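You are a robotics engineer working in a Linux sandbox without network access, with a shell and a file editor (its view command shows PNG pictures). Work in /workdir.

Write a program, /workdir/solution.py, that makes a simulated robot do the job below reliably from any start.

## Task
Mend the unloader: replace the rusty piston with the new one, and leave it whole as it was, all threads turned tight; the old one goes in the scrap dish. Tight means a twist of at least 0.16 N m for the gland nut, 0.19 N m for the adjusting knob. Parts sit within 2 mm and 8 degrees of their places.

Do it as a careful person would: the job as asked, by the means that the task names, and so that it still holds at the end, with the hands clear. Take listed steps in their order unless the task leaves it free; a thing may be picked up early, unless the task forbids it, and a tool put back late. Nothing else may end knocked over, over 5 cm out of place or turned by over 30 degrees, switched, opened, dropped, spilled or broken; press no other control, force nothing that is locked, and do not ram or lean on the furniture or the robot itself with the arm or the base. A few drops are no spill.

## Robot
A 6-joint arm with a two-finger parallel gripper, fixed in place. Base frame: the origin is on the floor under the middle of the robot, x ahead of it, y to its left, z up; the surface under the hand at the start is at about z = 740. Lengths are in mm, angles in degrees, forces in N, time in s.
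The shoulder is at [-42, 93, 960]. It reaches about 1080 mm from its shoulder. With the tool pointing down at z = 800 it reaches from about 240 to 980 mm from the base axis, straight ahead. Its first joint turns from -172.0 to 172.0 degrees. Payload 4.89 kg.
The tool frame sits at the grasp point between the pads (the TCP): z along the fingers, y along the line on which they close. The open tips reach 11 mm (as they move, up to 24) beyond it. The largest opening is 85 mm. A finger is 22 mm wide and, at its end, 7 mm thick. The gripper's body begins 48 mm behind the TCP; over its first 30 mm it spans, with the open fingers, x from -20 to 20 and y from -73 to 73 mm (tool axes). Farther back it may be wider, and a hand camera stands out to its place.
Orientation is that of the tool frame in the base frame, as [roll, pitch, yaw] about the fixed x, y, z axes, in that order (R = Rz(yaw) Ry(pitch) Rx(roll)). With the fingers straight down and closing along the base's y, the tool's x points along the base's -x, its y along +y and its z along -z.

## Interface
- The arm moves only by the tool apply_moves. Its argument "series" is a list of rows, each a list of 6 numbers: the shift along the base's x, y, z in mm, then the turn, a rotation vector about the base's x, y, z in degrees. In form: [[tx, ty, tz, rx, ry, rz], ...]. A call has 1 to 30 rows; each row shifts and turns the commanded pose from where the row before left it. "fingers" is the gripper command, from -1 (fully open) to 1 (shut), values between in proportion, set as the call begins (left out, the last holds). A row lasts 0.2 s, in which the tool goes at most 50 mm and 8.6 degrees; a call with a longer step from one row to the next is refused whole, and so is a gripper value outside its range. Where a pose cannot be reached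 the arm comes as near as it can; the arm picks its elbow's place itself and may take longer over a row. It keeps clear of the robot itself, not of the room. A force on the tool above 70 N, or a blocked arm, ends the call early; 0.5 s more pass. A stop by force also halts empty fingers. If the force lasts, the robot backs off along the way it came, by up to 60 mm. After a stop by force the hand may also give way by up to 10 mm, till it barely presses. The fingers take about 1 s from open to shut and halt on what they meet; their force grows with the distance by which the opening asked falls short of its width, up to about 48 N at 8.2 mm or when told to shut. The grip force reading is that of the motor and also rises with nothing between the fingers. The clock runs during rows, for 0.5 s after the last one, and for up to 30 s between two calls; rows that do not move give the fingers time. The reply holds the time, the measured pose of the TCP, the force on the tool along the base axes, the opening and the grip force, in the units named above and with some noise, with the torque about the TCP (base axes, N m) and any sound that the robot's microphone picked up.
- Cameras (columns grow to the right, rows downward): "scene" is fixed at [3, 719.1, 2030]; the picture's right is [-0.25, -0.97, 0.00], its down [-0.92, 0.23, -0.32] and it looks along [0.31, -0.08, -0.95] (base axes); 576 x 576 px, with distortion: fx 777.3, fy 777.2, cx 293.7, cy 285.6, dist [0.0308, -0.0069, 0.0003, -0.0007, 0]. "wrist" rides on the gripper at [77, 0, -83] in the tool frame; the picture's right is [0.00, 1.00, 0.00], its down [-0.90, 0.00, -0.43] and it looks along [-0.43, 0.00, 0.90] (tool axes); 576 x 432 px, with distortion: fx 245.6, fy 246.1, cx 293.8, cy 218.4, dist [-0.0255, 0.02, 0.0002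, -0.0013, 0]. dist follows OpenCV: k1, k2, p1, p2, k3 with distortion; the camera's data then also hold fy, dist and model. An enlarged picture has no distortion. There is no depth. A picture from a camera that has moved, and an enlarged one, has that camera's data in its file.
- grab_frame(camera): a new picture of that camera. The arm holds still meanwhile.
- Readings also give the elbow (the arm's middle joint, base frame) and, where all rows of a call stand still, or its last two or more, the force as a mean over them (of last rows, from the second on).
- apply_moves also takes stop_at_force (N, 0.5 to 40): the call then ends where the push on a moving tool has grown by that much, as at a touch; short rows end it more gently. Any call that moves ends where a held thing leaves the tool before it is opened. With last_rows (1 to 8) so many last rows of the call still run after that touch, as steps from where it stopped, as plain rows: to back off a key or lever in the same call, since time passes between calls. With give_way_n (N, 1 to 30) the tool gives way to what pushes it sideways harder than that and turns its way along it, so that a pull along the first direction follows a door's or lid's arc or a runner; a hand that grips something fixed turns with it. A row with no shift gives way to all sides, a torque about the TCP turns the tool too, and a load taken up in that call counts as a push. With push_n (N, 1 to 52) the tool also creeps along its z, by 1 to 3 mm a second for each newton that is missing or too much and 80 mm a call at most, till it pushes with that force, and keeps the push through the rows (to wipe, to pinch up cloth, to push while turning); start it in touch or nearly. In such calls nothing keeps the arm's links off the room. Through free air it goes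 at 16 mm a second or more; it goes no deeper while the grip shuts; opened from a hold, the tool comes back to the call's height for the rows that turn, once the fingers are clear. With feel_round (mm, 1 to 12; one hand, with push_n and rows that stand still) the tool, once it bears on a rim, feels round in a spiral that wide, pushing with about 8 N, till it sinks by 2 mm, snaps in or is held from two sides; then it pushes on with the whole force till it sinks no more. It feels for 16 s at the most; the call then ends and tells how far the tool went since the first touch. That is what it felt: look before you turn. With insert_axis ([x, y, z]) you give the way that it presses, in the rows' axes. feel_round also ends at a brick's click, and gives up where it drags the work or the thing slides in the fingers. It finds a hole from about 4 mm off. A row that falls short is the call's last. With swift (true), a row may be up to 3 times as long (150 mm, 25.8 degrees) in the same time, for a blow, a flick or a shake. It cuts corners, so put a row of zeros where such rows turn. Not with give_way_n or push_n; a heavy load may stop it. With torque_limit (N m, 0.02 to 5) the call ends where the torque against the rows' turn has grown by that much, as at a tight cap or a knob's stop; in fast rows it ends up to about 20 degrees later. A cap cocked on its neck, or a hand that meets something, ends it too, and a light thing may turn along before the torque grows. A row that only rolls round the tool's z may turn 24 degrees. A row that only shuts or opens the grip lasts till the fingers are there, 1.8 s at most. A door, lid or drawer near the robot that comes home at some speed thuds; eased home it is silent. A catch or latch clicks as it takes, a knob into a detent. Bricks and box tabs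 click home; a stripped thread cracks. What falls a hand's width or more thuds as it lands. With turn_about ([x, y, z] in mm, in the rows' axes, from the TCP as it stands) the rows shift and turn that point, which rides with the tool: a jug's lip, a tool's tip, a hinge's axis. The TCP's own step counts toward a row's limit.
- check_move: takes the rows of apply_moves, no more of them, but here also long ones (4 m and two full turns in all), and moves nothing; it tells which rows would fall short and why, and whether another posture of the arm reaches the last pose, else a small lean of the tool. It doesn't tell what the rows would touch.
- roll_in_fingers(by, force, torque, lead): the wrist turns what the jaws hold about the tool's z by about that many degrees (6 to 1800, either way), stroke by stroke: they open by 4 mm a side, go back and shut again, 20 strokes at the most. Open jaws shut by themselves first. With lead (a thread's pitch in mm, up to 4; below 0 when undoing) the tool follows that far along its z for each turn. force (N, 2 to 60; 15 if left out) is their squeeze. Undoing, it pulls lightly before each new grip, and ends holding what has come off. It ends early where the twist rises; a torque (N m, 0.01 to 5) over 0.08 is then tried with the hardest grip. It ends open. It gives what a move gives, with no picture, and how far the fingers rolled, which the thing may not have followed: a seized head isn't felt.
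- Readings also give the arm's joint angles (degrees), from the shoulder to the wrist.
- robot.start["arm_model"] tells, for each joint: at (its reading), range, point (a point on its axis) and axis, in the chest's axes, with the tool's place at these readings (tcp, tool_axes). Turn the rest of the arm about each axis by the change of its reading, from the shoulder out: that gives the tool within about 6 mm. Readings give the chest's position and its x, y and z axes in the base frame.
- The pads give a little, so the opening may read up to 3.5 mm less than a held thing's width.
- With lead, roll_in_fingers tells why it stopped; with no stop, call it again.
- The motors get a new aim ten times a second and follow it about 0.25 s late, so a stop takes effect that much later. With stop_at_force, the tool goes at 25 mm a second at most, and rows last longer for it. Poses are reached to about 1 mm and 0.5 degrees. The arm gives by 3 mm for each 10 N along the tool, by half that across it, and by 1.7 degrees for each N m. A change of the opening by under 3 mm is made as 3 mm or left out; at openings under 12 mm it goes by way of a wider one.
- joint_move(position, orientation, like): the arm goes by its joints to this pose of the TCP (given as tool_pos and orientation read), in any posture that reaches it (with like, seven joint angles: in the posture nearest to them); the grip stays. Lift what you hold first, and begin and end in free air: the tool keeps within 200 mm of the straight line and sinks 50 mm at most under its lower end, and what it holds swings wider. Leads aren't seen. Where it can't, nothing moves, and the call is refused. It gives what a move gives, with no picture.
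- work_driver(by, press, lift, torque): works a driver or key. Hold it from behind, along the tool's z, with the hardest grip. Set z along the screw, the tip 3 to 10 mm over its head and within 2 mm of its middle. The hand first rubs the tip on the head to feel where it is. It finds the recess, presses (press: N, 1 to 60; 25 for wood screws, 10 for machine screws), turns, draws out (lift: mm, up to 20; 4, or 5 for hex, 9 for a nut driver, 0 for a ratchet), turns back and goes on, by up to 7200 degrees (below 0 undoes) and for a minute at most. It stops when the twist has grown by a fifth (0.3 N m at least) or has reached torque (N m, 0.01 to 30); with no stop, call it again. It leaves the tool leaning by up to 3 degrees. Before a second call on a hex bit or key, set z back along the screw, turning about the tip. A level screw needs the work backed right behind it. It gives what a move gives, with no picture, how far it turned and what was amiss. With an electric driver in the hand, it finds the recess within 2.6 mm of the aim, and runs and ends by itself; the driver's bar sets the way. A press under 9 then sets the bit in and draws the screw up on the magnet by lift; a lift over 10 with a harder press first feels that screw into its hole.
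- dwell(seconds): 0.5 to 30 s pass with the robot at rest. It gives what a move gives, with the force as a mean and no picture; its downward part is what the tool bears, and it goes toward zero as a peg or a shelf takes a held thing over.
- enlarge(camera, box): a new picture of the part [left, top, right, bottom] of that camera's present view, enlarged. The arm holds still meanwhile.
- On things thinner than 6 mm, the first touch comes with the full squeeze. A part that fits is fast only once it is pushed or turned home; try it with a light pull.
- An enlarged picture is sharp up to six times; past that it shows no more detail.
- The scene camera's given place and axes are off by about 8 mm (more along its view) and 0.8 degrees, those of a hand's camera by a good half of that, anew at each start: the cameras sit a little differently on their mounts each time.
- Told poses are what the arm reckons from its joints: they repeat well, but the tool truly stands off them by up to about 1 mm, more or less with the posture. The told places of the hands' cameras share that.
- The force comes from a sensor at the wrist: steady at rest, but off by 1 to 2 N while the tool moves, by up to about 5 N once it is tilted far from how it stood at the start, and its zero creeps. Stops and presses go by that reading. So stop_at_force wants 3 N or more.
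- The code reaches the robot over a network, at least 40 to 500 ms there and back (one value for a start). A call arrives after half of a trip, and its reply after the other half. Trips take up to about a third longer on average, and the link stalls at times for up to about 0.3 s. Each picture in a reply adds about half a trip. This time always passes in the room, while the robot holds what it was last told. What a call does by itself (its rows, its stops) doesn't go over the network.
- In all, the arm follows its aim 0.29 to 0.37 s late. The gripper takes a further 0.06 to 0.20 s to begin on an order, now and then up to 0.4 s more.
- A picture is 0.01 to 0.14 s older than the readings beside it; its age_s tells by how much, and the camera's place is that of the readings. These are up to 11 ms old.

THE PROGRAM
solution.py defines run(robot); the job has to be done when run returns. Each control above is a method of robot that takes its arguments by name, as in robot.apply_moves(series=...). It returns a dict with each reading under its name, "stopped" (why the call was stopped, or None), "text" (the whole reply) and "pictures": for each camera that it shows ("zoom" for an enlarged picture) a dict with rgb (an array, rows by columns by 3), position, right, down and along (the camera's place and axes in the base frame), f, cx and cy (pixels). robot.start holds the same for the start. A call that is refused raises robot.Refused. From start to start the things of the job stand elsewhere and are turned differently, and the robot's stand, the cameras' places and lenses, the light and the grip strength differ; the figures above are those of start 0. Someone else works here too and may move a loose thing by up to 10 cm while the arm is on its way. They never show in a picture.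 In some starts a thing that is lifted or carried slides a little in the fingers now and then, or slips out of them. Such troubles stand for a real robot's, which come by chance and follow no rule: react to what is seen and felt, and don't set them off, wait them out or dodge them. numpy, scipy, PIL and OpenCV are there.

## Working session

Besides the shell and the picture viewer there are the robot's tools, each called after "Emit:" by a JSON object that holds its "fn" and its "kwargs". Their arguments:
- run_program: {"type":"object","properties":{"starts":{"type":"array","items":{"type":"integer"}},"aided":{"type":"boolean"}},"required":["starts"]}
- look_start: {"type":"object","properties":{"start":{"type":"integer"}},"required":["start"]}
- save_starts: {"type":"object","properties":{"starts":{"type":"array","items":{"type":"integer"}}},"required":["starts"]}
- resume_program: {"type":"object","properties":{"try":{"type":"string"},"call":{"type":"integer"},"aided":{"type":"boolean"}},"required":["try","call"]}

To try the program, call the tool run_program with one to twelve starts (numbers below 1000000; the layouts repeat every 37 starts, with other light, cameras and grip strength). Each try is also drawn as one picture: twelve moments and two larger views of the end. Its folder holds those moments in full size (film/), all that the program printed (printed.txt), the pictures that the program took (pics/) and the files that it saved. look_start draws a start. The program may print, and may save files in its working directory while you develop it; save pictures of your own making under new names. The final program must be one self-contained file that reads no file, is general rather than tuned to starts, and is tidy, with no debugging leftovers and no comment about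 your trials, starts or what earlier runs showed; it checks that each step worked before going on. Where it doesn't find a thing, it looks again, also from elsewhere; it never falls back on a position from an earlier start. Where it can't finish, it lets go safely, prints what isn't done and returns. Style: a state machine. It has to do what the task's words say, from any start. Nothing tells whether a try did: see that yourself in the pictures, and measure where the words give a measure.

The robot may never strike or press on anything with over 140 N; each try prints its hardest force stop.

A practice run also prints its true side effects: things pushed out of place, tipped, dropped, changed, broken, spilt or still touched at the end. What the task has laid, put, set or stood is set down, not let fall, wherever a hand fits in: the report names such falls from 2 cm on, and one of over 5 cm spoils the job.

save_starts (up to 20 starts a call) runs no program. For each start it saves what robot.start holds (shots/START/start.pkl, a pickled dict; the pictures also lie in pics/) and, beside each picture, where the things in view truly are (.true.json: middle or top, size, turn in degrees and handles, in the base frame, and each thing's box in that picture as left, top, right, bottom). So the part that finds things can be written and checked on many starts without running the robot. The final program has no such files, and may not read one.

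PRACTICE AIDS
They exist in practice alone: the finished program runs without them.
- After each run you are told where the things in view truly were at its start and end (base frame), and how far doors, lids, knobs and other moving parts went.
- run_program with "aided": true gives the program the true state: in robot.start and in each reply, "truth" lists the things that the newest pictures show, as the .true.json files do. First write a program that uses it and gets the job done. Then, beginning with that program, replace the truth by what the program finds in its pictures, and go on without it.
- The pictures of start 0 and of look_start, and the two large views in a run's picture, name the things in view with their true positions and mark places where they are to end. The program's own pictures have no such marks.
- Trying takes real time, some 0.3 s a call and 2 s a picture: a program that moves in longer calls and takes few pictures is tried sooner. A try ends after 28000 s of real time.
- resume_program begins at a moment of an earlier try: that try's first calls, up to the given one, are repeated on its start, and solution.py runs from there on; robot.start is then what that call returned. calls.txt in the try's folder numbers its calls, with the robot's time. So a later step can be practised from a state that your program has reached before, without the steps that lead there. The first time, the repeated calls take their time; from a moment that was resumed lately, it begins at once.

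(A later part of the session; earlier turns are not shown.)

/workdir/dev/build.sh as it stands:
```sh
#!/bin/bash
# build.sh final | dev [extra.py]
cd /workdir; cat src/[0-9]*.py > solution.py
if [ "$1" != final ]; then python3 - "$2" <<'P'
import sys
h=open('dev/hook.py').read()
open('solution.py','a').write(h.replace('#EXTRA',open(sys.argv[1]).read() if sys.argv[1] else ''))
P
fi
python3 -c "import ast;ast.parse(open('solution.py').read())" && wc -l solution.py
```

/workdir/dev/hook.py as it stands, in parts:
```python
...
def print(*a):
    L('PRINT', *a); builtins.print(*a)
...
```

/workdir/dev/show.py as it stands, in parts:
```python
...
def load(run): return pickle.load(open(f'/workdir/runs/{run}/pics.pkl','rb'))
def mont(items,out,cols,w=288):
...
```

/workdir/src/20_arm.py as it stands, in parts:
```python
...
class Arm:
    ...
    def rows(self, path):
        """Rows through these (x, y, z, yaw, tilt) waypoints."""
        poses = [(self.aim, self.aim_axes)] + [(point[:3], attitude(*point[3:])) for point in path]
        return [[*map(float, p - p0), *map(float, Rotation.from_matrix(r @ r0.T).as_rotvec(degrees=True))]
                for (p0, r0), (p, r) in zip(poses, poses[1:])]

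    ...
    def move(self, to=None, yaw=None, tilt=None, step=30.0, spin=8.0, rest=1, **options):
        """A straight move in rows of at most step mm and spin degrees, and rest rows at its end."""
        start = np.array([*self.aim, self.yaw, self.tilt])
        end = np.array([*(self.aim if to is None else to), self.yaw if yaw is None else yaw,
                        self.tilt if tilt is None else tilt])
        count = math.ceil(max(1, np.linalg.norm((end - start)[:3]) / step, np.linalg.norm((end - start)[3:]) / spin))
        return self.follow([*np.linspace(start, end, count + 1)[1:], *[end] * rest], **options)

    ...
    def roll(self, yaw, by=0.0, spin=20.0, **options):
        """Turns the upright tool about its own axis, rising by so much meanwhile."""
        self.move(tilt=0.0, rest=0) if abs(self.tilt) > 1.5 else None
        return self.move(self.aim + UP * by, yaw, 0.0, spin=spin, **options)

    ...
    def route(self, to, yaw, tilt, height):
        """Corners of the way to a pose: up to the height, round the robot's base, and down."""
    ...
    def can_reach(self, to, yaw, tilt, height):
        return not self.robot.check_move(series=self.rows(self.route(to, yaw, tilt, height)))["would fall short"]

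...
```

```bash
cd /workdir && sed -n 401,780p src/40_job.py; cat dev/hook.py
```

```text
        return State.SEARCH if self.part.pose is None else State.PICK

    def search(self):
        self.step.searches += 1
        if self.step.searches > 8:
            raise Failure(f"the {self.part.name} was not found")
        self.part.pose = self.site.search(self.part)
        return State.NEXT_STEP

    # -- taking a part

    def carry_tilt(self, lean):
        """The tool tilt with which a part that has this lean in the hand is delivered, and how badly that suits."""
        if self.step.goal is State.SCRAP:
            tilt = float(np.clip(lean - math.copysign(88, lean), -20, 32))
            return tilt, max(0.0, 76 - abs(lean - tilt))
        tilt = float(np.clip(lean, *TILTS))
        if abs(lean - tilt) > 12:
            return float(np.clip(lean - math.copysign(90, lean), *TILTS)), abs(lean - tilt)
        return tilt, abs(lean - tilt)

    def grasps(self):
        """Ways to take the part, best first, as (TCP, yaw, tilt, opening)."""
        arm, site, part = self.arm, self.site, self.part
        posts, clutter, options = site.obstacles(part), site.clutter(part.pose.foot), []
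        home, lowest = arm.home(part.pose.foot), part.span(part.pose)[0]
        tilts = (0, -20, 20, -35, 35, 45, 55) + ((-45,) if lowest > site.level_z(40) else ())
        if site.on_valve(part.pose) and self.step.goal is not State.SCRAP:
            tilts = (0,)
        for pose in part.ways(part.pose):
            if 12 < pose.lean < 168:
                yaws = [arm.near_home(pose.foot, heading(pose.axis) + angle) for angle in (0, 180)]
            else:
                yaws = home + around(135, 15)
            for yaw, tilt, gap in itertools.product(yaws, tilts, (16, 9)):
                axes, opening = attitude(yaw, tilt), max(part.width, 2 * part.shape.radius) + gap
                point = pose.point(part.grip) - axes[:, 2] * (fingertip(part.width) - part.bite)
                point[2] = max(point[2], lowest + 1.8 + finger_depth(part.width, tilt))
                lean = wrap(tilt + math.degrees(math.atan2(pose.axis @ level(yaw), pose.axis[2])))
                carry, misfit = self.carry_tilt(lean)
                merit = (4 * min(site.clearance(point, axes, opening, posts), 4)
                         + 0.6 * np.clip(site.clearance(point, axes, opening, clutter), -25, 4)
                         - 2 * misfit - 0.1 * (abs(tilt) + abs(carry)) - 0.03 * abs(yaw - home) - 4 * (gap < 16)
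                         - 0.1 * arm.stretch(point, axes) - self.awkwardness(point, yaw, tilt)
                         - 25 * sum(np.trace(axes.T @ tried) > 2.75 for tried in self.step.blocked))
                options.append((merit, point, yaw, tilt, opening))
        return [option[1:] for option in sorted(options, key=lambda option: -option[0])]

    def awkwardness(self, point, yaw, tilt):
        """A cost for poses that bring the wrist down to the bench or the last joint to its end."""
        outward = -attitude(yaw, tilt)[:, 2] @ level(self.arm.home(point))
        return 400 * max(0.0, outward - 0.72) + 3 * max(0.0, abs(yaw - self.arm.home(point)) - 163 + 0.3 * abs(tilt))

    def reachable(self, options, height):
        """The first of these (TCP, yaw, tilt, ...) options that the arm can get to."""
        for option in options[:60]:
            if self.arm.can_reach(*option[:3], height):
                return option
        raise Failure(f"the arm cannot reach far enough to {self.step}")

    def pick(self):
        """Hovers over the part, makes sure that it is still there, and grips it."""
        arm, site, part = self.arm, self.site, self.part
        self.step.picks += 1
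        if self.step.picks > 10:
            raise Failure(f"too many tries to {self.step}")
        point, yaw, tilt, opening = self.reachable(self.grasps(), site.level_z(CROSSING))
        on_valve = site.on_valve(part.pose)
        top = site.level_z(STEM_TOP) if on_valve else 0.0
        hover = max(part.span(part.pose)[1], top) + 16 + finger_depth(opening, tilt)
        arm.fingers(opening)
        arm.travel(at_height(point, hover), yaw, tilt, site.level_z(CROSSING))
        seen = site.confirm(part, part.pose)
        if seen is None:
            raise Setback(f"the {part.name} is not where it was")
        if not on_valve or abs(part.pose.foot[2] - site.level_z(part.seat)) > 3:
            point, part.pose = point + seen.point(part.grip) - part.pose.point(part.grip), seen
        if on_valve and part.thread:
            arm.roll(arm.home(point) - 125)
        arm.move(at_height(point, hover), rest=0)
        if not arm.move(point, step=4.0, stop_at_force=6):
            self.step.blocked += (attitude(yaw, tilt),)
            raise Setback(f"the fingers were blocked on the way to the {part.name}")
        self.grip()
        if part.shape.hexagon >= 0 and tilt == 0 and not 12 < part.pose.lean < 168:
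            self.grip_flats()
        return State.UNSCREW if on_valve and part.thread else State.LIFT

    def grip(self):
        arm, part = self.arm, self.part
        arm.fingers(max(0.0, part.width - 10))
        widest = max(part.width, 2 * part.shape.radius)
        if not part.width - 3.5 < arm.opening < widest + 3 or arm.reading["gripper_force"] < 10:
            raise Setback(f"the fingers did not close on the {part.name}")

    def grip_flats(self):
        """Turns the hand until the opening shows that it has the nut by two flats."""
        arm, part = self.arm, self.part
        corners = part.width / math.cos(math.pi / 6)
        off = 30 - math.degrees(math.acos(min(1.0, (arm.opening + 0.2) / corners)))
        for by in (off, -2 * off):
            if arm.opening > part.width + 0.8:
                arm.fingers(corners + 7)
                arm.roll(arm.yaw + by)
                self.grip()

    def unscrew(self):
        """Undoes the part stroke by stroke until a light pull brings it along."""
        arm, part = self.arm, self.part
        start, slack = arm.yaw, arm.push
        stroke = 60 * int((arm.home(arm.aim) + 163 - start) / 60)
        for _ in range(math.ceil(part.thread / PITCH * 360 / stroke) + 4):
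            arm.roll(start + stroke, PITCH * stroke / 360)
            part.pose = part.pose.shifted(UP * PITCH * stroke / 360)
            arm.rise(2.5, step=1.0, rest=3)
            if arm.push > slack - 2.8:
                part.pose = part.pose.shifted(UP * 2.5)
                return State.LIFT
            arm.rise(-2.5, rest=0)
            arm.fingers(2 * part.shape.radius + 12)
            arm.roll(start)
            slack = arm.push
            self.grip()
        raise Setback(f"the {part.name} did not come off")

    def in_hand(self):
        """The carried part's pose in the room."""
        return Pose(self.arm.position + self.arm.axes @ self.held.foot, self.arm.axes @ self.held.axes)

    def note_in_hand(self, pose):
        axes = self.arm.axes
        self.held = Pose(axes.T @ (pose.foot - self.arm.position), axes.T @ pose.axes)

    def look_in_hand(self):
        self.note_in_hand(self.site.held_pose(self.part, self.in_hand()))

    def held_lean(self):
        """The tool tilt at which the carried part stands upright."""
        leans = [math.degrees(math.atan2(pose.axis[0], -pose.axis[2])) for pose in self.part.ways(self.held)]
        self.held = self.part.ways(self.held)[int(np.argmin(np.abs(leans)))]
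        return min(leans, key=abs)

    def carry_height(self):
        """The TCP's z at which the carried part clears everything, however the tool is tilted."""
        return self.site.obstacles(self.part)[:, 3].max() + 22 + max(np.linalg.norm(self.held.foot), 24.0)

    def rise_with_load(self):
        return self.arm.move(at_height(self.arm.aim, max(self.arm.aim[2], self.carry_height())), step=15.0, rest=0)

    def lift(self):
        """Raises the part clear of everything and sees how it sits in the fingers."""
        arm, part = self.arm, self.part
        self.note_in_hand(part.pose)
        grip, axis = self.held.point(part.grip), self.held.axis * (1, 0, 1)
        swing = Rotation.align_vectors([axis], [self.held.axis])[0].as_matrix()
        self.held = Pose(grip * (1, 0, 1) - swing @ self.held.axis * part.grip, swing @ self.held.axes)
        arm.load, part.pose = part.width, None
        if not self.rise_with_load():
            raise Setback(f"the {part.name} was caught on the way up")
        arm.move()
        self.look_in_hand()
        lean = self.held_lean()
        if self.step.goal is State.FIT and (self.carry_tilt(lean)[1] > 0 or (part.shape.bore or part.thread) and abs(lean) > 8):
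            return State.PARK
        return self.step.goal

    # -- putting a part down

    def carry_to(self, options, hover):
        """Carries the part to hover so high over the first reachable (TCP, yaw, tilt, ...) option."""
        height = self.carry_height()
        option = self.reachable(options, height)
        self.arm.travel(option[0] + UP * hover, *option[1:3], height)
        self.look_in_hand()
        return option

    def tool_for(self, height, target, yaw, tilt):
        """The TCP that brings this height of the carried part's axis to the target."""
        return target - attitude(yaw, tilt) @ self.held.point(height)

    def resting_z(self, floor, tilt):
        """The TCP's z at which the carried part or the fingers meet a floor."""
        axes = attitude(0, tilt)
        lowest = self.part.span(Pose(axes @ self.held.foot, axes @ self.held.axes))[0]
        return floor + max(-lowest, finger_depth(self.part.width, tilt))

    def release(self, top):
        """Opens the fingers and raises them over this z."""
        arm, part = self.arm, self.part
        arm.load = self.held = None
        arm.fingers(max(part.width, 2 * part.shape.radius) + (16 if part.width > 15 else 10))
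        arm.move(at_height(arm.aim, max(arm.aim[2], top + 16 + finger_depth(arm.opening, arm.tilt))))

    def parking_places(self, tilt):
        """Bare places on the bench with room for the hand, best first, as (TCP, yaw, tilt, place)."""
        arm, site, part, bench = self.arm, self.site, self.part, self.site.bench
        places, room = bench.cells[::6, ::6].reshape(-1, 3), bench.room()[::6, ::6].ravel()
        posts = site.obstacles(part)
        gaps = (apart(places[:, None], posts) - posts[:, 2]).min(axis=1) - part.shape.radius
        away = apart(places, site.valve)
        merits = (np.minimum(gaps, 38) + np.minimum(room, 45) + 0.12 * np.minimum(room, 100) - 0.06 * away
                  - 0.15 * np.maximum(apart(places, arm.shoulder) - 790, 0))
        usable = (room > part.shape.radius + 12) & (gaps > 12) & (away > 100) & np.array([not site.in_dish(p) for p in places])
        clutter, z, options = site.clutter(site.valve), self.resting_z(bench.z, tilt), []
        for i in [i for i in np.argsort(-merits) if usable[i]][:300:2]:
            for yaw in arm.home(places[i]) + (around(135, 45) if abs(tilt) > 8 else around(45, 45)):
                point = at_height(self.tool_for(part.shape.height / 2, places[i], yaw, tilt), z)
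                axes, opening = attitude(yaw, tilt), 2 * part.shape.radius + 16
                merit = (merits[i] + 3 * min(site.clearance(point, axes, opening, posts), 14)
                         + min(site.clearance(point, axes, opening, clutter), 8) - 0.05 * abs(yaw - arm.home(point))
                         - 0.2 * arm.stretch(point, axes) - self.awkwardness(point, yaw, tilt))
                options.append((merit, point, yaw, tilt, places[i]))
        return [option[1:] for option in sorted(options, key=lambda option: -option[0])]

    def park(self):
        """Stands the part on a bare place; one that is upside down is first laid on its side."""
        arm, site, part = self.arm, self.site, self.part
        _, yaw, _, place = self.carry_to(self.parking_places(self.carry_tilt(self.held_lean())[0]), 32)
        tilt = self.carry_tilt(self.held_lean())[0]
        z = self.resting_z(site.bench.z, tilt)
        arm.move(at_height(self.tool_for(part.shape.height / 2, place, yaw, tilt), z + 26), tilt=tilt, rest=0)
        felt = arm.touch(z)
        if felt and arm.position[2] > z + 3.5:
            self.look_in_hand()
            z = self.resting_z(site.bench.z, tilt)
        if not felt or arm.position[2] > z + 3.5:
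            site.bench.block(place, 40)
            raise Setback(f"the {part.name} did not come down on the bench")
        pose = self.in_hand()
        upright = pose.lean < 25
        pose = Pose.upright(at_height(part.middle(pose), site.bench.z)) if upright else pose
        self.release(part.span(pose)[1])
        part.pose = site.confirm(part, pose, 10.0)
        if part.pose is not None and upright and self.step.goal is State.PARK:
            self.steps.pop(0)
        return State.NEXT_STEP

    def dish_poses(self):
        """The tool poses that lay the piston along the dish's middle, best first."""
        arm, site, part = self.arm, self.site, self.part
        middle, angle = site.dish
        tilt, posts, options = self.carry_tilt(self.held_lean())[0], site.obstacles(part), []
        z = self.resting_z(site.level_z(DISH_FLOOR), tilt)
        for swing in (0, 180, -12, 12, 168, 192):
            yaw = arm.near_home(middle, angle + swing)
            toward_top = level(yaw) * np.sign((attitude(yaw, tilt) @ self.held.axis) @ level(yaw))
            point = at_height(self.tool_for(0.0, middle - toward_top * part.shape.height / 2, yaw, tilt), z)
            axes = attitude(yaw, tilt)
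            merit = (3 * min(site.clearance(point, axes, part.width + 16, posts), 8) - 10 * (swing % 180 > 0)
                     + 0.5 * np.clip(site.clearance(point, axes, part.width + 16, site.clutter(middle)), -25, 8)
                     - 0.03 * abs(yaw - arm.home(point)) - self.awkwardness(point, yaw, tilt))
            options.append((merit, point, yaw, tilt))
        return [option[1:] for option in sorted(options, key=lambda option: -option[0])]

    def scrap(self):
        """Lays the rusty piston in the dish."""
        arm, site, part = self.arm, self.site, self.part
        for _ in range(4):
            self.carry_to(self.dish_poses(), 50)
            was, dish = site.dish, site.bench.find_dish([arm.frame()])
            if dish is None:
                arm.travel(at_height(was[0], site.level_z(280)), arm.home(was[0]), 0.0, self.carry_height())
                dish = site.bench.find_dish([arm.frame()])
            site.dish = dish or was
            if dish and apart(dish[0], was[0]) < 12 and abs(wrap(2 * (dish[1] - was[1]))) < 20 and arm.aim[2] < site.level_z(200):
                break
        else:
            raise Failure("the scrap dish was not found")
        point, yaw, tilt = min(self.dish_poses(), key=lambda option: abs(option[1] - arm.yaw))
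        arm.move(point + UP * 30, yaw, tilt, rest=0)
        if not arm.touch(point[2], beyond=10) or arm.position[2] > point[2] + 9:
            self.rise_with_load()
            self.step.picks += 1
            if self.step.picks > 10:
                raise Failure("the piston does not go into the dish")
            return State.SCRAP
        self.release(site.level_z(DISH_RIM))
        part.pose = site.examine(part, [site.dish[0]])
        if part.pose is not None and site.in_dish(part.middle(part.pose)) and part.span(part.pose)[1] < site.level_z(DISH_RIM):
            self.steps.pop(0)
        return State.NEXT_STEP

    def fit(self):
        """Lowers the part along the valve's axis. Where it is caught, it hops round until it goes on."""
        arm, site, part = self.arm, self.site, self.part
        home, posts, tilt = arm.home(site.valve), site.obstacles(part), self.held_lean()
        start, entry = part.seat + part.thread, STEM_TOP if part is not site.new else BODY_TOP
        options = [(self.tool_for(0.0, site.on_axis(start), yaw, tilt), yaw, tilt) for yaw in home + around(135, 45)]
        options.sort(key=lambda o: self.awkwardness(*o) + 0.02 * abs(o[1] - home) + 0.1 * arm.stretch(o[0], attitude(*o[1:]))
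                     - (abs(tilt) > 8) * min(site.clearance(o[0], attitude(*o[1:]), part.width + 16, posts), 10))
        yaw = self.carry_to(options, entry + 22 - start)[1]
        hops = [(0.0, 0)] + [(part.play * ring, angle) for ring in (1, 2) for angle in range(0, 360, 60 // ring)]
        for count, (radius, angle) in enumerate(sorted(hops, key=lambda hop: (hop[0], abs(wrap(2 * hop[1]))))):
            tilt = self.held_lean()
            seated = self.tool_for(0.0, site.on_axis(start) + level(yaw + angle) * radius, yaw, tilt)
            arm.move(at_height(seated, arm.aim[2]), tilt=tilt, rest=0)
            if count == 0 and entry > part.rim:
                arm.move(seated + UP * (part.rim + 8 - start), step=4.0, rest=0, stop_at_force=5)
            if not arm.touch(seated[2] + part.rim - start, slow=4.0, beyond=4.0) or arm.position[2] < seated[2] + part.rim - start - 4:
                arm.touch(seated[2], force=4.0 if part.thread else 7.0, slow=3.0)
            if arm.position[2] > seated[2] + 3 and count % 4 == 0:
                self.look_in_hand()
            if self.in_hand().foot[2] < site.level_z(start + 3):
                break
            arm.rise(4.0, rest=0)
        else:
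            raise Setback(f"the {part.name} did not go on")
        if part.thread:
            return State.TIGHTEN
        self.release(site.level_z(STEM_TOP))
        return self.check_seat(3.5)

    def check_seat(self, tolerance):
        site, part = self.site, self.part
        site.over_valve()
        part.pose = site.height_on_valve(part, part.seat - 3, part.seat + 9)
        if part.pose is not None and abs(part.pose.foot[2] - site.level_z(part.seat)) < tolerance:
            part.pose = Pose.upright(site.on_axis(part.seat))
            self.steps.pop(0)
        return State.NEXT_STEP

    def twist(self):
        """The torque against tightening, as a mean of two readings at rest."""
        first = self.arm.reading["torque"][2]
        self.arm.move()
        return (first + self.arm.reading["torque"][2]) / 2

    def tighten(self):
        """Screws the part down until it resists, then draws it up to its torque in small steps."""
        arm, site, part = self.arm, self.site, self.part
        home, foot = arm.home(site.valve), site.level_z(part.seat + part.thread)
        grip = part.grip + fingertip(part.width) - part.bite
        arm.load = None
        arm.rise(-1.0, rest=0)
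        for _ in range(math.ceil(part.thread / PITCH * 1.5) + 4):
            stroke = 60 * int((arm.yaw - home + 125) / 60)
            start = arm.yaw
            if stroke > 0 and not arm.roll(start - stroke, -PITCH * stroke / 360, spin=10.0, rest=0, torque_limit=0.1):
                for _ in range(18):
                    arm.roll(arm.yaw - 2)
                    if self.twist() > part.twist:
                        self.release(site.level_z(max(STEM_TOP, part.seat + part.shape.height)))
                        return self.check_seat(1.8)
            foot = max(foot - PITCH * (start - arm.yaw) / 360, site.level_z(part.seat))
            arm.fingers(2 * part.shape.radius + 12)
            arm.roll(arm.yaw + 60 * int((home + 160 - arm.yaw) / 60))
            arm.move(at_height(site.valve, foot + grip), rest=0)
            self.grip()
        raise Setback(f"the {part.name} did not come tight")

    # -- the end

    def inspect(self):
        """A last look at the dish."""
        site = self.site
        site.dish = site.bench.find_dish(site.survey_views()) or site.dish
        pose = site.rusty.pose = site.examine(site.rusty, [site.dish[0]])
        if pose is None or not site.in_dish(site.rusty.middle(pose)):
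            self.steps.append(Step(site.rusty, State.SCRAP))
            self.setbacks += 8
            if self.setbacks > 25:
                raise Failure("the rusty piston does not stay in the dish")
            return State.NEXT_STEP
        return State.WITHDRAW

    def withdraw(self):
        """Sets down what the hand still holds and takes it clear."""
        arm, site = self.arm, self.site
        if arm.load:
            arm.move(at_height(arm.aim, site.level_z(20)), step=3.0, rest=0, stop_at_force=3)
            self.release(site.level_z(KNOB_TOP))
        arm.fingers(min(85.0, arm.opening + 16))
        height = (BENCH_GUESS if site.valve is None else site.valve[2]) + CROSSING
        point = at_height(arm.aim + level(arm.home(arm.aim)) * max(0.0, apart(arm.aim, arm.shoulder) - 600), height + 120)
        arm.travel(point, arm.home(point), 0.0, height)
        return State.DONE


def run(robot):
    Job(robot).run()


# ======== DEV ========
import pickle, time as _time, builtins, traceback
_log = open('log.txt', 'w')
def L(*a): builtins.print(*a, file=_log, flush=True)
def print(*a):
    L('PRINT', *a); builtins.print(*a)
np.set_printoptions(precision=1, suppress=True, linewidth=200)
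NAMES = {'top washer': 'spring washer', 'lower washer': 'spring washer'}
class Spy:
    def __init__(s, robot):
        s.r = robot; s.start = robot.start; s.Refused = robot.Refused; s.n = 0; s.pics = []; s.truth = robot.start.get('truth', []); s.job = None; s.state = ''; s.t = 0
    def __getattr__(s, name):
        def call(**k):
            r = getattr(s.r, name)(**k); s.n += 1
            if name == 'apply_moves':
                s.t = r['time']
                ex = [l for l in r['text'].split('\n') if not l.startswith(('time', 'tool_pos', 'orientation', 'contact_force', 'torque:', 'gripper_', 'joint', 'elbow', 'chest', 'mean force'))]
                L(f"  {s.n} {r['time']} n={len(k['series'])} p={r['tool_pos']} o={r['orientation']} F={r.get('mean force', r['contact_force'])} T={r['torque'][2]} w={r['gripper_width']} g={r['gripper_force']}", ' | '.join(ex).replace('the force on the tool changed by as much as was asked; the commanded pose now lies on the row\'s line, as far along as the tool got', 'FORCE')[:160])
            elif name == 'check_move':
                if r['would fall short']: L('  check', s.n, r['would fall short'], r['text'][:140])
            elif r.get('pictures'):
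                s.truth = r.get('truth', [])
                a = s.job.arm
                s.pics.append((dict(tag=s.state + ' ' + (s.job.part.name if s.job.steps else ''), n=s.n, p=a.reading['tool_pos'], o=a.reading['orientation'], truth=s.truth, mount=np.array(a.mount), valve=s.job.site.valve), r['pictures']))
            return r
        return call
def _truth(part, near):
    c = [t for t in SPY.truth if t['name'] == NAMES.get(part.name, part.name)]
    return min(c, key=lambda t: np.linalg.norm(np.array(t['centre']) - near)) if c else None
def _cmp(part, pose):
    m = part.middle(pose); t = _truth(part, m)
    return f"mid={m} lean={pose.lean:.0f}" + (f" err={m - t['centre']} tilt={t['tilt']}" if t else ' notruth')
def _wrap(cls, name, after):
    f = getattr(cls, name)
    def g(self, *a, **k):
        t0 = _time.time(); r = f(self, *a, **k); after(self, a, r, _time.time() - t0); return r
    setattr(cls, name, g)
_wrap(Site, 'is_part', lambda s, a, r, t: L('SEE', SPY.n, a[0].name, bool(r), f'{a[1][0]:.2f}', _cmp(a[0], a[1][1])))
_wrap(Site, 'held_pose', lambda s, a, r, t: L('HELD', SPY.n, a[0].name, 'moved', r.foot - a[1].foot, _cmp(a[0], r)))
_wrap(Site, 'fit_resting', lambda s, a, r, t: L('REST', a[1], f'{t:.1f}s'))
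_wrap(Site, 'fit_leaning', lambda s, a, r, t: L('LEAN', a[1], f'{t:.1f}s'))
_wrap(Bench, 'changes', lambda s, a, r, t: L('CHANGES', [p[:2] for p in r], 'truth', [(x['name'], x['centre'], x['tilt']) for x in SPY.truth if x['name'] == NAMES.get(SPY.job.part.name, SPY.job.part.name)]))
_wrap(Bench, 'find_dish', lambda s, a, r, t: L('DISH', r, [(x['top'], x['yaw']) for x in SPY.truth if x['name'] == 'scrap']))
_wrap(Job, 'reachable', lambda s, a, r, t: L('PLAN', r[0], f'yaw-home={r[1] - s.arm.home(r[0]):.0f} tilt={r[2]:.1f}', r[3:]))
_wrap(Job, 'calibrate', lambda s, a, r, t: L('CAL', s.site.valve, np.round(s.arm.mount, 2).tolist()))
for _st in State:
    if _st is not State.DONE:
        def _mk(f, nm):
            def g(self):
                SPY.state = nm
                if nm != 'NEXT_STEP': L('==', nm, self.step if self.steps else '', f'n={SPY.n} t={SPY.t}')
                return f(self)
            return g
        setattr(Job, _st.name.lower(), _mk(getattr(Job, _st.name.lower()), _st.name))
#EXTRA
def run(robot):
    global SPY
    SPY = Spy(robot)
    try:
        SPY.job = Job(SPY); SPY.job.run()
    except Exception:
        L(traceback.format_exc()); builtins.print('CRASH', traceback.format_exc()[-400:])
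    finally:
        pickle.dump(SPY.pics, open('pics.pkl', 'wb'))
```

```bash
cd /workdir && python3 - <<'P'
import re
s=open('src/20_arm.py').read()
s=s.replace('''return not self.robot.check_move(series=self.rows(self.route(to, yaw, tilt, height)))["would fall short"]''','''return not self.robot.check_move(series=self.rows(self.route(to, yaw, tilt, height))).get("would fall short")''')
s=s.replace('''        self.move(tilt=0.0, rest=0) if abs(self.tilt) > 1.5 else None
''','''        if abs(self.tilt) > 1.5:
            self.move(tilt=0.0, rest=0)
''')
open('src/20_arm.py','w').write(s)
s=open('dev/hook.py').read()
s=s.replace("if r['would fall short']: L","if r.get('would fall short'): L")
open('dev/hook.py','w').write(s)
P
bash dev/build.sh dev
```

```text
1535 solution.py
```

Emit:
{"fn": "run_program", "kwargs": {"starts": [5], "aided": true}}

```text
start 5: the program ran to its end; ended at 925 s after 456 calls; force stops 0; side effects: wb leaflet was pushed out of place; picture: runs/016_start5/film.png
truly, at the start (base frame, mm): new piston middle [495.0, -595.0, 790.0], turned 180.0 degrees; adjusting knob middle [630.0, -555.0, 853.0], turned 180.0 degrees; scrap top [442.0, -467.0, 744.0], turned -142.0 degrees; swivel castor middle [286.0, -489.0, 790.0], turned 180.0 degrees; yellow nozzle middle [243.0, -441.0, 757.0], turned 180.0 degrees; green nozzle middle [289.0, -441.0, 757.0], turned 180.0 degrees; quick coupler middle [197.0, -489.0, 775.0], turned 180.0 degrees; jet strainer middle [197.0, -441.0, 756.0], turned 180.0 degrees; height spacer middle [243.0, -489.0, 764.0], turned 180.0 degrees; quick coupler middle [151.0, -489.0, 775.0], turned 180.0 degrees; jet strainer middle [151.0, -441.0, 756.0], turned 180.0 degrees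; scrap dish middle [442.0, -467.0, 752.0], turned -142.0 degrees; spray bar middle [95.0, -622.0, 777.0], turned 180.0 degrees
truly, at the end (base frame, mm): new piston middle [495.0, -595.0, 790.0], turned 180.0 degrees; spring washer middle [630.0, -555.0, 841.0], turned 180.0 degrees; valve spring middle [630.0, -555.0, 860.0], turned 180.0 degrees; spring washer middle [730.0, -395.0, 744.0], turned -166.0 degrees; gland nut middle [630.0, -555.0, 827.0], turned 180.0 degrees; adjusting knob middle [633.0, -408.0, 783.0], turned 74.0 degrees; rusty piston middle [630.0, -555.0, 842.0], turned 180.0 degrees; scrap top [442.0, -467.0, 744.0], turned -142.0 degrees; scrap dish middle [442.0, -467.0, 752.0], turned -142.0 degrees; swivel castor middle [286.0, -489.0, 790.0], turned 180.0 degrees; green nozzle middle [289.0, -441.0, 757.0], turned 180.0 degrees; yellow nozzle middle [243.0, -441.0, 757.0], turned 180.0 degrees; height spacer middle [243.0, -489.0, 764.0], turned 180.0 degrees; quick coupler middle [197.0, -489.0, 775.0], turned 180.0 degrees; jet strainer middle [197.0, -441.0, 756.0], turned 180.0 degrees; quick coupler middle [151.0, -489.0, 775.0], turned 180.0 degrees
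truly, parts that move: service kit box right front ear turns from 90 (shut) to 0 (open) degrees: -0 at the start, -0 to -0 on the way, -0 at the end; service kit box right side turns from 90 (shut) to 0 (open) degrees: 0 at the start, 0 to 0 on the way, 0 at the end
Setback in PICK: the valve spring is not where it was.
Cannot go on: the valve spring was not found.
Not done: park the valve spring; park the lower washer; park the gland nut; scrap the rusty piston; fit the new piston; fit the gland nut; fit the lower washer; fit the valve spring; fit the top washer; fit the adjusting knob.
```

```bash
cd /workdir && grep -v '^  [0-9]' runs/016_start5/log.txt | cut -c1-220 | head -90
```

```text
== FIND_VALVE park the adjusting knob n=0 t=0
== CALIBRATE park the adjusting knob n=3 t=3.5
CAL [ 628.8 -556.2  741.1] [-0.68, -0.15, -2.63, 0.12, 0.36, 0.0]
== SURVEY park the adjusting knob n=25 t=44.0
DISH (array([ 442.8, -466.2,  741.1]), 39) [([442.0, -467.0, 744.0], -142.0)]
REST [ 494.8 -592.2  741.1] 2.8s
SEE 40 new piston True 0.39 mid=[ 494.2 -595.5  791.5] lean=0 err=[-0.8 -0.5  1.5] tilt=0
== PICK park the adjusting knob n=40 t=73.0
PLAN [ 628.8 -556.2  875.4] yaw-home=0 tilt=0.0 (66,)
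SEE 44 adjusting knob True 0.37 mid=[ 628.7 -556.1  854.1] lean=0 err=[-1.3 -1.1  1.1] tilt=0
== UNSCREW park the adjusting knob n=48 t=91.2
== LIFT park the adjusting knob n=80 t=168.3
HELD 83 adjusting knob moved [ 0.   0.  -2.1] mid=[ 628.  -556.7  954.2] lean=0 err=[-1.  -0.7  0.2] tilt=0
== PARK park the adjusting knob n=83 t=172.1
PLAN [ 633.1 -408.4  807.7] yaw-home=-0 tilt=-0.3 (array([ 632.8, -408.2,  741.1]),)
HELD 86 adjusting knob moved [0. 0. 0.] mid=[ 632.6 -408.4  817.3] lean=0 err=[-0.4 -1.4  0.3] tilt=0
SEE 92 adjusting knob True 0.38 mid=[ 632.3 -408.7  784.1] lean=0 err=[-0.7 -0.7  1.1] tilt=0
== PICK park the top washer n=92 t=188.9
PLAN [ 628.8 -556.2  901.5] yaw-home=0 tilt=0.0 (42,)
SEE 96 top washer True 0.32 mid=[ 628.9 -556.2  880.6] lean=0 err=[-1.1 -1.2  0.6] tilt=0
== LIFT park the top washer n=99 t=201.2
HELD 102 top washer moved [0. 0. 0.] mid=[ 628.4 -556.1  916. ] lean=0 err=[-1.6 -1.1  1. ] tilt=0
== PARK park the top washer n=102 t=204.2
PLAN [ 728.9 -396.2  765.8] yaw-home=0 tilt=0.1 (array([ 728.8, -396.2,  741.1]),)
HELD 105 top washer moved [0. 0. 0.] mid=[ 728.7 -396.   777.4] lean=0 err=[-0.3 -2.   1.4] tilt=0
SEE 111 top washer True 0.44 mid=[ 728.6 -396.4  745.6] lean=0 err=[-1.4 -1.4  1.6] tilt=0
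== PICK park the valve spring n=111 t=218.5
PLAN [ 628.8 -556.2  873.7] yaw-home=0 tilt=0.0 (38,)
SEE 115 valve spring False 0.18 mid=[ 628.7 -556.2  861.1] lean=0 err=[-1.3 -1.2  1.1] tilt=0
PRINT Setback in PICK: the valve spring is not where it was.
== SEARCH park the valve spring n=118 t=230.4
SEE 121 valve spring False 0.21 mid=[ 629. -556.  862.] lean=0 err=[-1. -1.  2.] tilt=0
DISH (array([ 442.8, -466.2,  741.1]), 39) [([442.0, -467.0, 744.0], -142.0)]
CHANGES [array([ 864.8, -996.2]), array([ 892.8, -972.2]), array([ 828.8, -990.2]), array([ 804.8, -962.2]), array([ 760.8, -768.2]), array([ 778.8, -936.2])] truth [('valve spring', [630.0, -555.0, 860.0], 0)]
REST [ 628.8 -556.2  741.1] 0.6s
SEE 136 valve spring False 0.14 mid=[ 641.6 -565.2  757.5] lean=91 err=[  11.6  -10.2 -102.5] tilt=0
LEAN [ 628.8 -556.2  741.1] 3.3s
SEE 136 valve spring False 0.24 mid=[ 609.1 -540.5  767.5] lean=94 err=[-20.9  14.5 -92.5] tilt=0
== SEARCH park the valve spring n=136 t=261.4
SEE 139 valve spring False 0.21 mid=[ 628.9 -556.1  861.6] lean=0 err=[-1.1 -1.1  1.6] tilt=0
DISH (array([ 442.8, -466.2,  741.1]), 39) [([442.0, -467.0, 744.0], -142.0)]
CHANGES [array([ 860.8, -996.2]), array([ 890.8, -974.2]), array([1030.8, -996.2]), array([ 398.8, -996.2]), array([ 826.8, -982.2]), array([1032.8, -958.2])] truth [('valve spring', [630.0, -555.0, 860.0], 0)]
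REST [ 628.8 -556.2  741.1] 0.7s
SEE 154 valve spring False 0.19 mid=[ 649.3 -544.8  749.9] lean=86 err=[  19.3   10.2 -110.1] tilt=0
LEAN [ 628.8 -556.2  741.1] 3.3s
SEE 154 valve spring False 0.23 mid=[ 608.8 -540.5  767.4] lean=93 err=[-21.2  14.5 -92.6] tilt=0
== SEARCH park the valve spring n=154 t=298.0
SEE 157 valve spring False 0.22 mid=[ 629.  -556.   862.1] lean=0 err=[-1.  -1.   2.1] tilt=0
DISH (array([ 442.8, -466.2,  741.1]), 39) [([442.0, -467.0, 744.0], -142.0)]
CHANGES [array([ 726.8, -996.2]), array([ 640.8, -706.2]), array([ 362.8, -996.2]), array([ 224.8, -888.2]), array([ 680.8, -908.2]), array([ 686.8, -946.2])] truth [('valve spring', [630.0, -555.0, 860.0], 0)]
REST [ 640.8 -706.2  741.1] 0.6s
SEE 172 valve spring False 0.21 mid=[ 623.2 -693.2  754.3] lean=88 err=[  -6.8 -138.2 -105.7] tilt=0
REST [ 224.8 -888.2  741.1] 0.6s
SEE 178 valve spring False 0.16 mid=[ 206.8 -876.4  754.4] lean=94 err=[-423.2 -321.4 -105.6] tilt=0
REST [ 628.8 -556.2  741.1] 0.7s
SEE 184 valve spring False 0.20 mid=[ 649.6 -545.6  747.1] lean=85 err=[  19.6    9.4 -112.9] tilt=0
LEAN [ 640.8 -706.2  741.1] 1.3s
SEE 184 valve spring False 0.21 mid=[ 623.3 -692.5  754.6] lean=92 err=[  -6.7 -137.5 -105.4] tilt=0
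LEAN [ 224.8 -888.2  741.1] 1.4s
SEE 184 valve spring False 0.22 mid=[ 226.7 -907.   775.5] lean=93 err=[-403.3 -352.   -84.5] tilt=0
LEAN [ 628.8 -556.2  741.1] 3.3s
SEE 184 valve spring False 0.23 mid=[ 609.1 -540.7  767.8] lean=93 err=[-20.9  14.3 -92.2] tilt=0
== SEARCH park the valve spring n=184 t=359.1
SEE 187 valve spring False 0.21 mid=[ 628.9 -556.1  861.7] lean=0 err=[-1.1 -1.1  1.7] tilt=0
DISH (array([ 442.8, -466.2,  741.1]), 39) [([442.0, -467.0, 744.0], -142.0)]
CHANGES [array([ 298.8, -996.2]), array([ 420.8, -792.2]), array([ 248.8, -752.2]), array([ 396.8, -716.2]), array([ 196.8, -740.2]), array([ 292.8, -960.2])] truth [('valve spring', [630.0, -555.0, 860.0], 0)]
REST [ 298.8 -996.2  741.1] 0.7s
SEE 202 valve spring False 0.13 mid=[ 322.7 -990.3  756.5] lean=71 err=[-307.3 -435.3 -103.5] tilt=0
REST [ 420.8 -792.2  741.1] 0.7s
SEE 208 valve spring False 0.14 mid=[ 409.  -786.9  751.3] lean=85 err=[-221.  -231.9 -108.7] tilt=0
REST [ 248.8 -752.2  741.1] 0.8s
SEE 214 valve spring False 0.14 mid=[ 246.8 -774.1  746.8] lean=95 err=[-383.2 -219.1 -113.2] tilt=0
REST [ 396.8 -716.2  741.1] 0.8s
SEE 220 valve spring False 0.17 mid=[ 404.  -744.2  749.7] lean=70 err=[-226.  -189.2 -110.3] tilt=0
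REST [ 196.8 -740.2  741.1] 0.7s
SEE 226 valve spring False 0.16 mid=[ 192.4 -762.2  740.4] lean=100 err=[-437.6 -207.2 -119.6] tilt=0
REST [ 292.8 -960.2  741.1] 0.7s
SEE 232 valve spring False 0.20 mid=[ 303.1 -961.6  753. ] lean=91 err=[-326.9 -406.6 -107. ] tilt=0
REST [ 628.8 -556.2  741.1] 0.7s
SEE 238 valve spring False 0.20 mid=[ 649.7 -545.3  749.7] lean=86 err=[  19.7    9.7 -110.3] tilt=0
LEAN [ 298.8 -996.2  741.1] 1.5s
SEE 238 valve spring False 0.24 mid=[ 298.8 -982.2  740.1] lean=88 err=[-331.2 -427.2 -119.9] tilt=0
LEAN [ 420.8 -792.2  741.1] 1.5s
SEE 238 valve spring False 0.15 mid=[ 430.3 -775.3  759.8] lean=92 err=[-199.7 -220.3 -100.2] tilt=0
LEAN [ 248.8 -752.2  741.1] 1.5s
SEE 238 valve spring False 0.14 mid=[ 246.5 -774.   747. ] lean=97 err=[-383.5 -219.  -113. ] tilt=0
== SEARCH park the valve spring n=238 t=471.7
SEE 241 valve spring False 0.23 mid=[ 628.9 -556.1  861.8] lean=0 err=[-1.1 -1.1  1.8] tilt=0
DISH (array([ 442.8, -466.2,  741.1]), 39) [([442.0, -467.0, 744.0], -142.0)]
CHANGES [array([ 390.8, -822.2]), array([ 296.8, -996.2]), array([ 290.8, -960.2]), array([ 246.8, -754.2]), array([ 390.8, -736.2]), array([ 210.8, -744.2])] truth [('valve spring', [630.0, -555.0, 860.0], 0)]
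```

View /workdir/runs/016_start5/film.png

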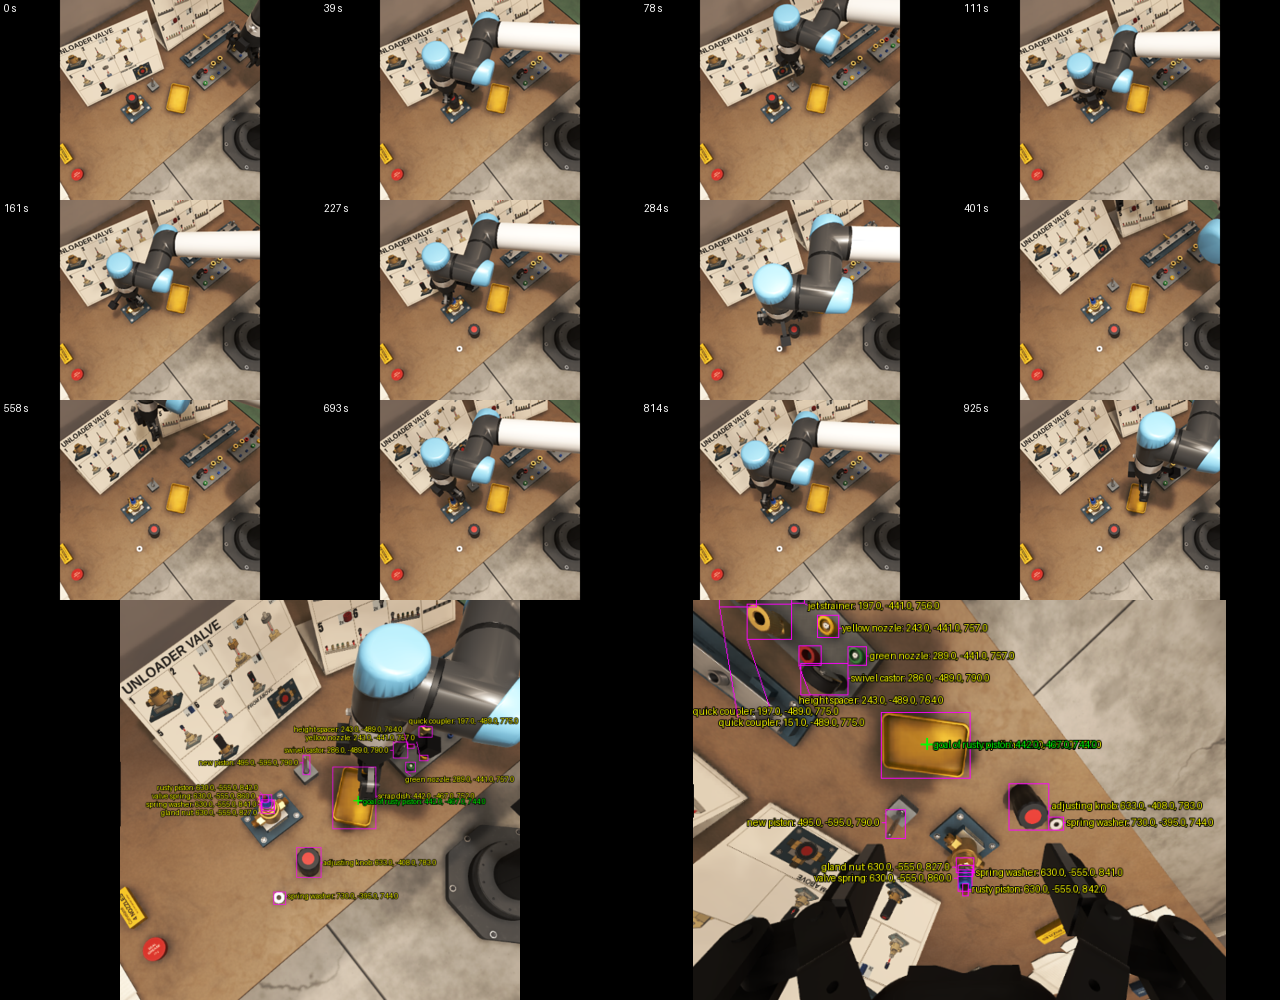

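```bash
cd /workdir && cat dev/show.py dev/vt.py | head -80; python3 - <<'P'
import pickle
p=pickle.load(open('runs/016_start5/pics.pkl','rb'))
print([(m['n'],m['tag'][:14],list(q)) for m,q in p][:40])
P
```

```text
import pickle,sys,cv2,numpy as np
def load(run): return pickle.load(open(f'/workdir/runs/{run}/pics.pkl','rb'))
def mont(items,out,cols,w=288):
    ims=[]
    for tag,im in items:
        im=np.ascontiguousarray(im); h=w*3//4
        s=min(w/im.shape[1],h/im.shape[0]); im=cv2.resize(im,None,fx=s,fy=s,interpolation=cv2.INTER_AREA)
        c=np.zeros((h,w,3),np.uint8); c[:min(h,im.shape[0]),:min(w,im.shape[1])]=im[:h,:w]
        cv2.putText(c,tag,(3,12),0,.4,(0,0,0),3); cv2.putText(c,tag,(3,12),0,.4,(0,255,0),1); ims.append(c)
    while len(ims)%cols: ims.append(np.zeros_like(ims[0]))
    cv2.imwrite(out,np.vstack([np.hstack(ims[i:i+cols]) for i in range(0,len(ims),cols)])[...,::-1])
if __name__=='__main__':
    P=load(sys.argv[1]); keys=sys.argv[2].split(',')
    mont([(f"{m['n']} {m['tag']}",list(p.values())[0]['rgb']) for m,p in P if any(m['tag'].startswith(k) for k in keys)],'/tmp/m.png',int(sys.argv[3]),int(sys.argv[4]) if len(sys.argv)>4 else 288)
import sys,time; sys.path.insert(0,'/workdir/dev')
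exec(open('/workdir/src/10_vision.py').read())
from show import *
np.set_printoptions(precision=2,suppress=True,linewidth=170)
RUNS=['013_start4']+[f'014_start{s}' for s in (1,2,3,5,7,9,10,13)]
CAL=pickle.load(open('/tmp/cal.pkl','rb'))
SH={'spring washer':Shape(9,((0.2,8.6,12.9),),bore=5.15),
'valve spring':Shape(30,((2.8,28,10.7),),bore=6.8),
'gland nut':Shape(19,((0,6.5,8.5),(6.5,19,15.45)),bore=4.85,hexagon=1),
'adjusting knob':Shape(86,((0,48.6,23.2),(48.6,83,24.7)),rings=((86.8,13),)),
'new piston':Shape(95,((0,20.5,7.5),(20.5,93.5,4.5)),rings=((95,2.8),))}
SH['rusty piston']=SH['new piston']
def draw(v,sh,pose,above=-1,col=(0,255,0),im=None):
    im=v.rgb.astype(np.uint8).copy() if im is None else im
    a,b=(v.project(pose.foot+p@pose.axes.T) for p in sh.outline((v.eye-pose.foot)@pose.axes,above))
    for p in (a+b)/2: cv2.circle(im,(int(round(p[0]*4)),int(round(p[1]*4))),7,col,-1,cv2.LINE_AA,2)
    return im
def truth(m,nm,near=None):
    c=[t for t in m['truth'] if t['name']==nm]; near=m['p'] if near is None else near
    return min(c,key=lambda t:np.linalg.norm(np.array(t['centre'])-near)) if c else None
X,Y=np.eye(3)[:2]
[(2, 'FIND_VALVE adj', ['wrist']), (3, 'FIND_VALVE adj', ['zoom']), (6, 'CALIBRATE adju', ['zoom']), (8, 'CALIBRATE adju', ['zoom']), (10, 'CALIBRATE adju', ['zoom']), (12, 'CALIBRATE adju', ['zoom']), (14, 'CALIBRATE adju', ['zoom']), (16, 'CALIBRATE adju', ['zoom']), (18, 'CALIBRATE adju', ['zoom']), (20, 'CALIBRATE adju', ['zoom']), (28, 'SURVEY adjusti', ['wrist']), (30, 'SURVEY adjusti', ['wrist']), (32, 'SURVEY adjusti', ['wrist']), (34, 'SURVEY adjusti', ['wrist']), (38, 'SURVEY adjusti', ['zoom']), (40, 'SURVEY adjusti', ['zoom']), (44, 'PICK adjusting', ['zoom']), (83, 'LIFT adjusting', ['zoom']), (86, 'PARK adjusting', ['zoom']), (92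, 'PARK adjusting', ['zoom']), (96, 'PICK top washe', ['zoom']), (102, 'LIFT top washe', ['zoom']), (105, 'PARK top washe', ['zoom']), (111, 'PARK top washe', ['zoom']), (115, 'PICK valve spr', ['zoom']), (121, 'SEARCH valve s', ['zoom']), (124, 'SEARCH valve s', ['wrist']), (126, 'SEARCH valve s', ['wrist']), (128, 'SEARCH valve s', ['wrist']), (130, 'SEARCH valve s', ['wrist']), (134, 'SEARCH valve s', ['zoom']), (136, 'SEARCH valve s', ['zoom']), (139, 'SEARCH valve s', ['zoom']), (142, 'SEARCH valve s', ['wrist']), (144, 'SEARCH valve s', ['wrist']), (146, 'SEARCH valve s', ['wrist']), (148, 'SEARCH valve s', ['wrist']), (152, 'SEARCH valve s', ['zoom']), (154, 'SEARCH valve s', ['zoom']), (157, 'SEARCH valve s', ['zoom'])]
```

```bash
cd /workdir && python3 - <<'P'
import sys; sys.path.insert(0,'dev')
from show import *
p=load('016_start5')
mont([(f"{m['n']} {m['tag']}",list(q.values())[0]['rgb']) for m,q in p if m['n'] in (38,44,83,86,92,96,102,105,111,115,121,124)],'/tmp/m.png',4,288)
P
```

```text
(no output)
```

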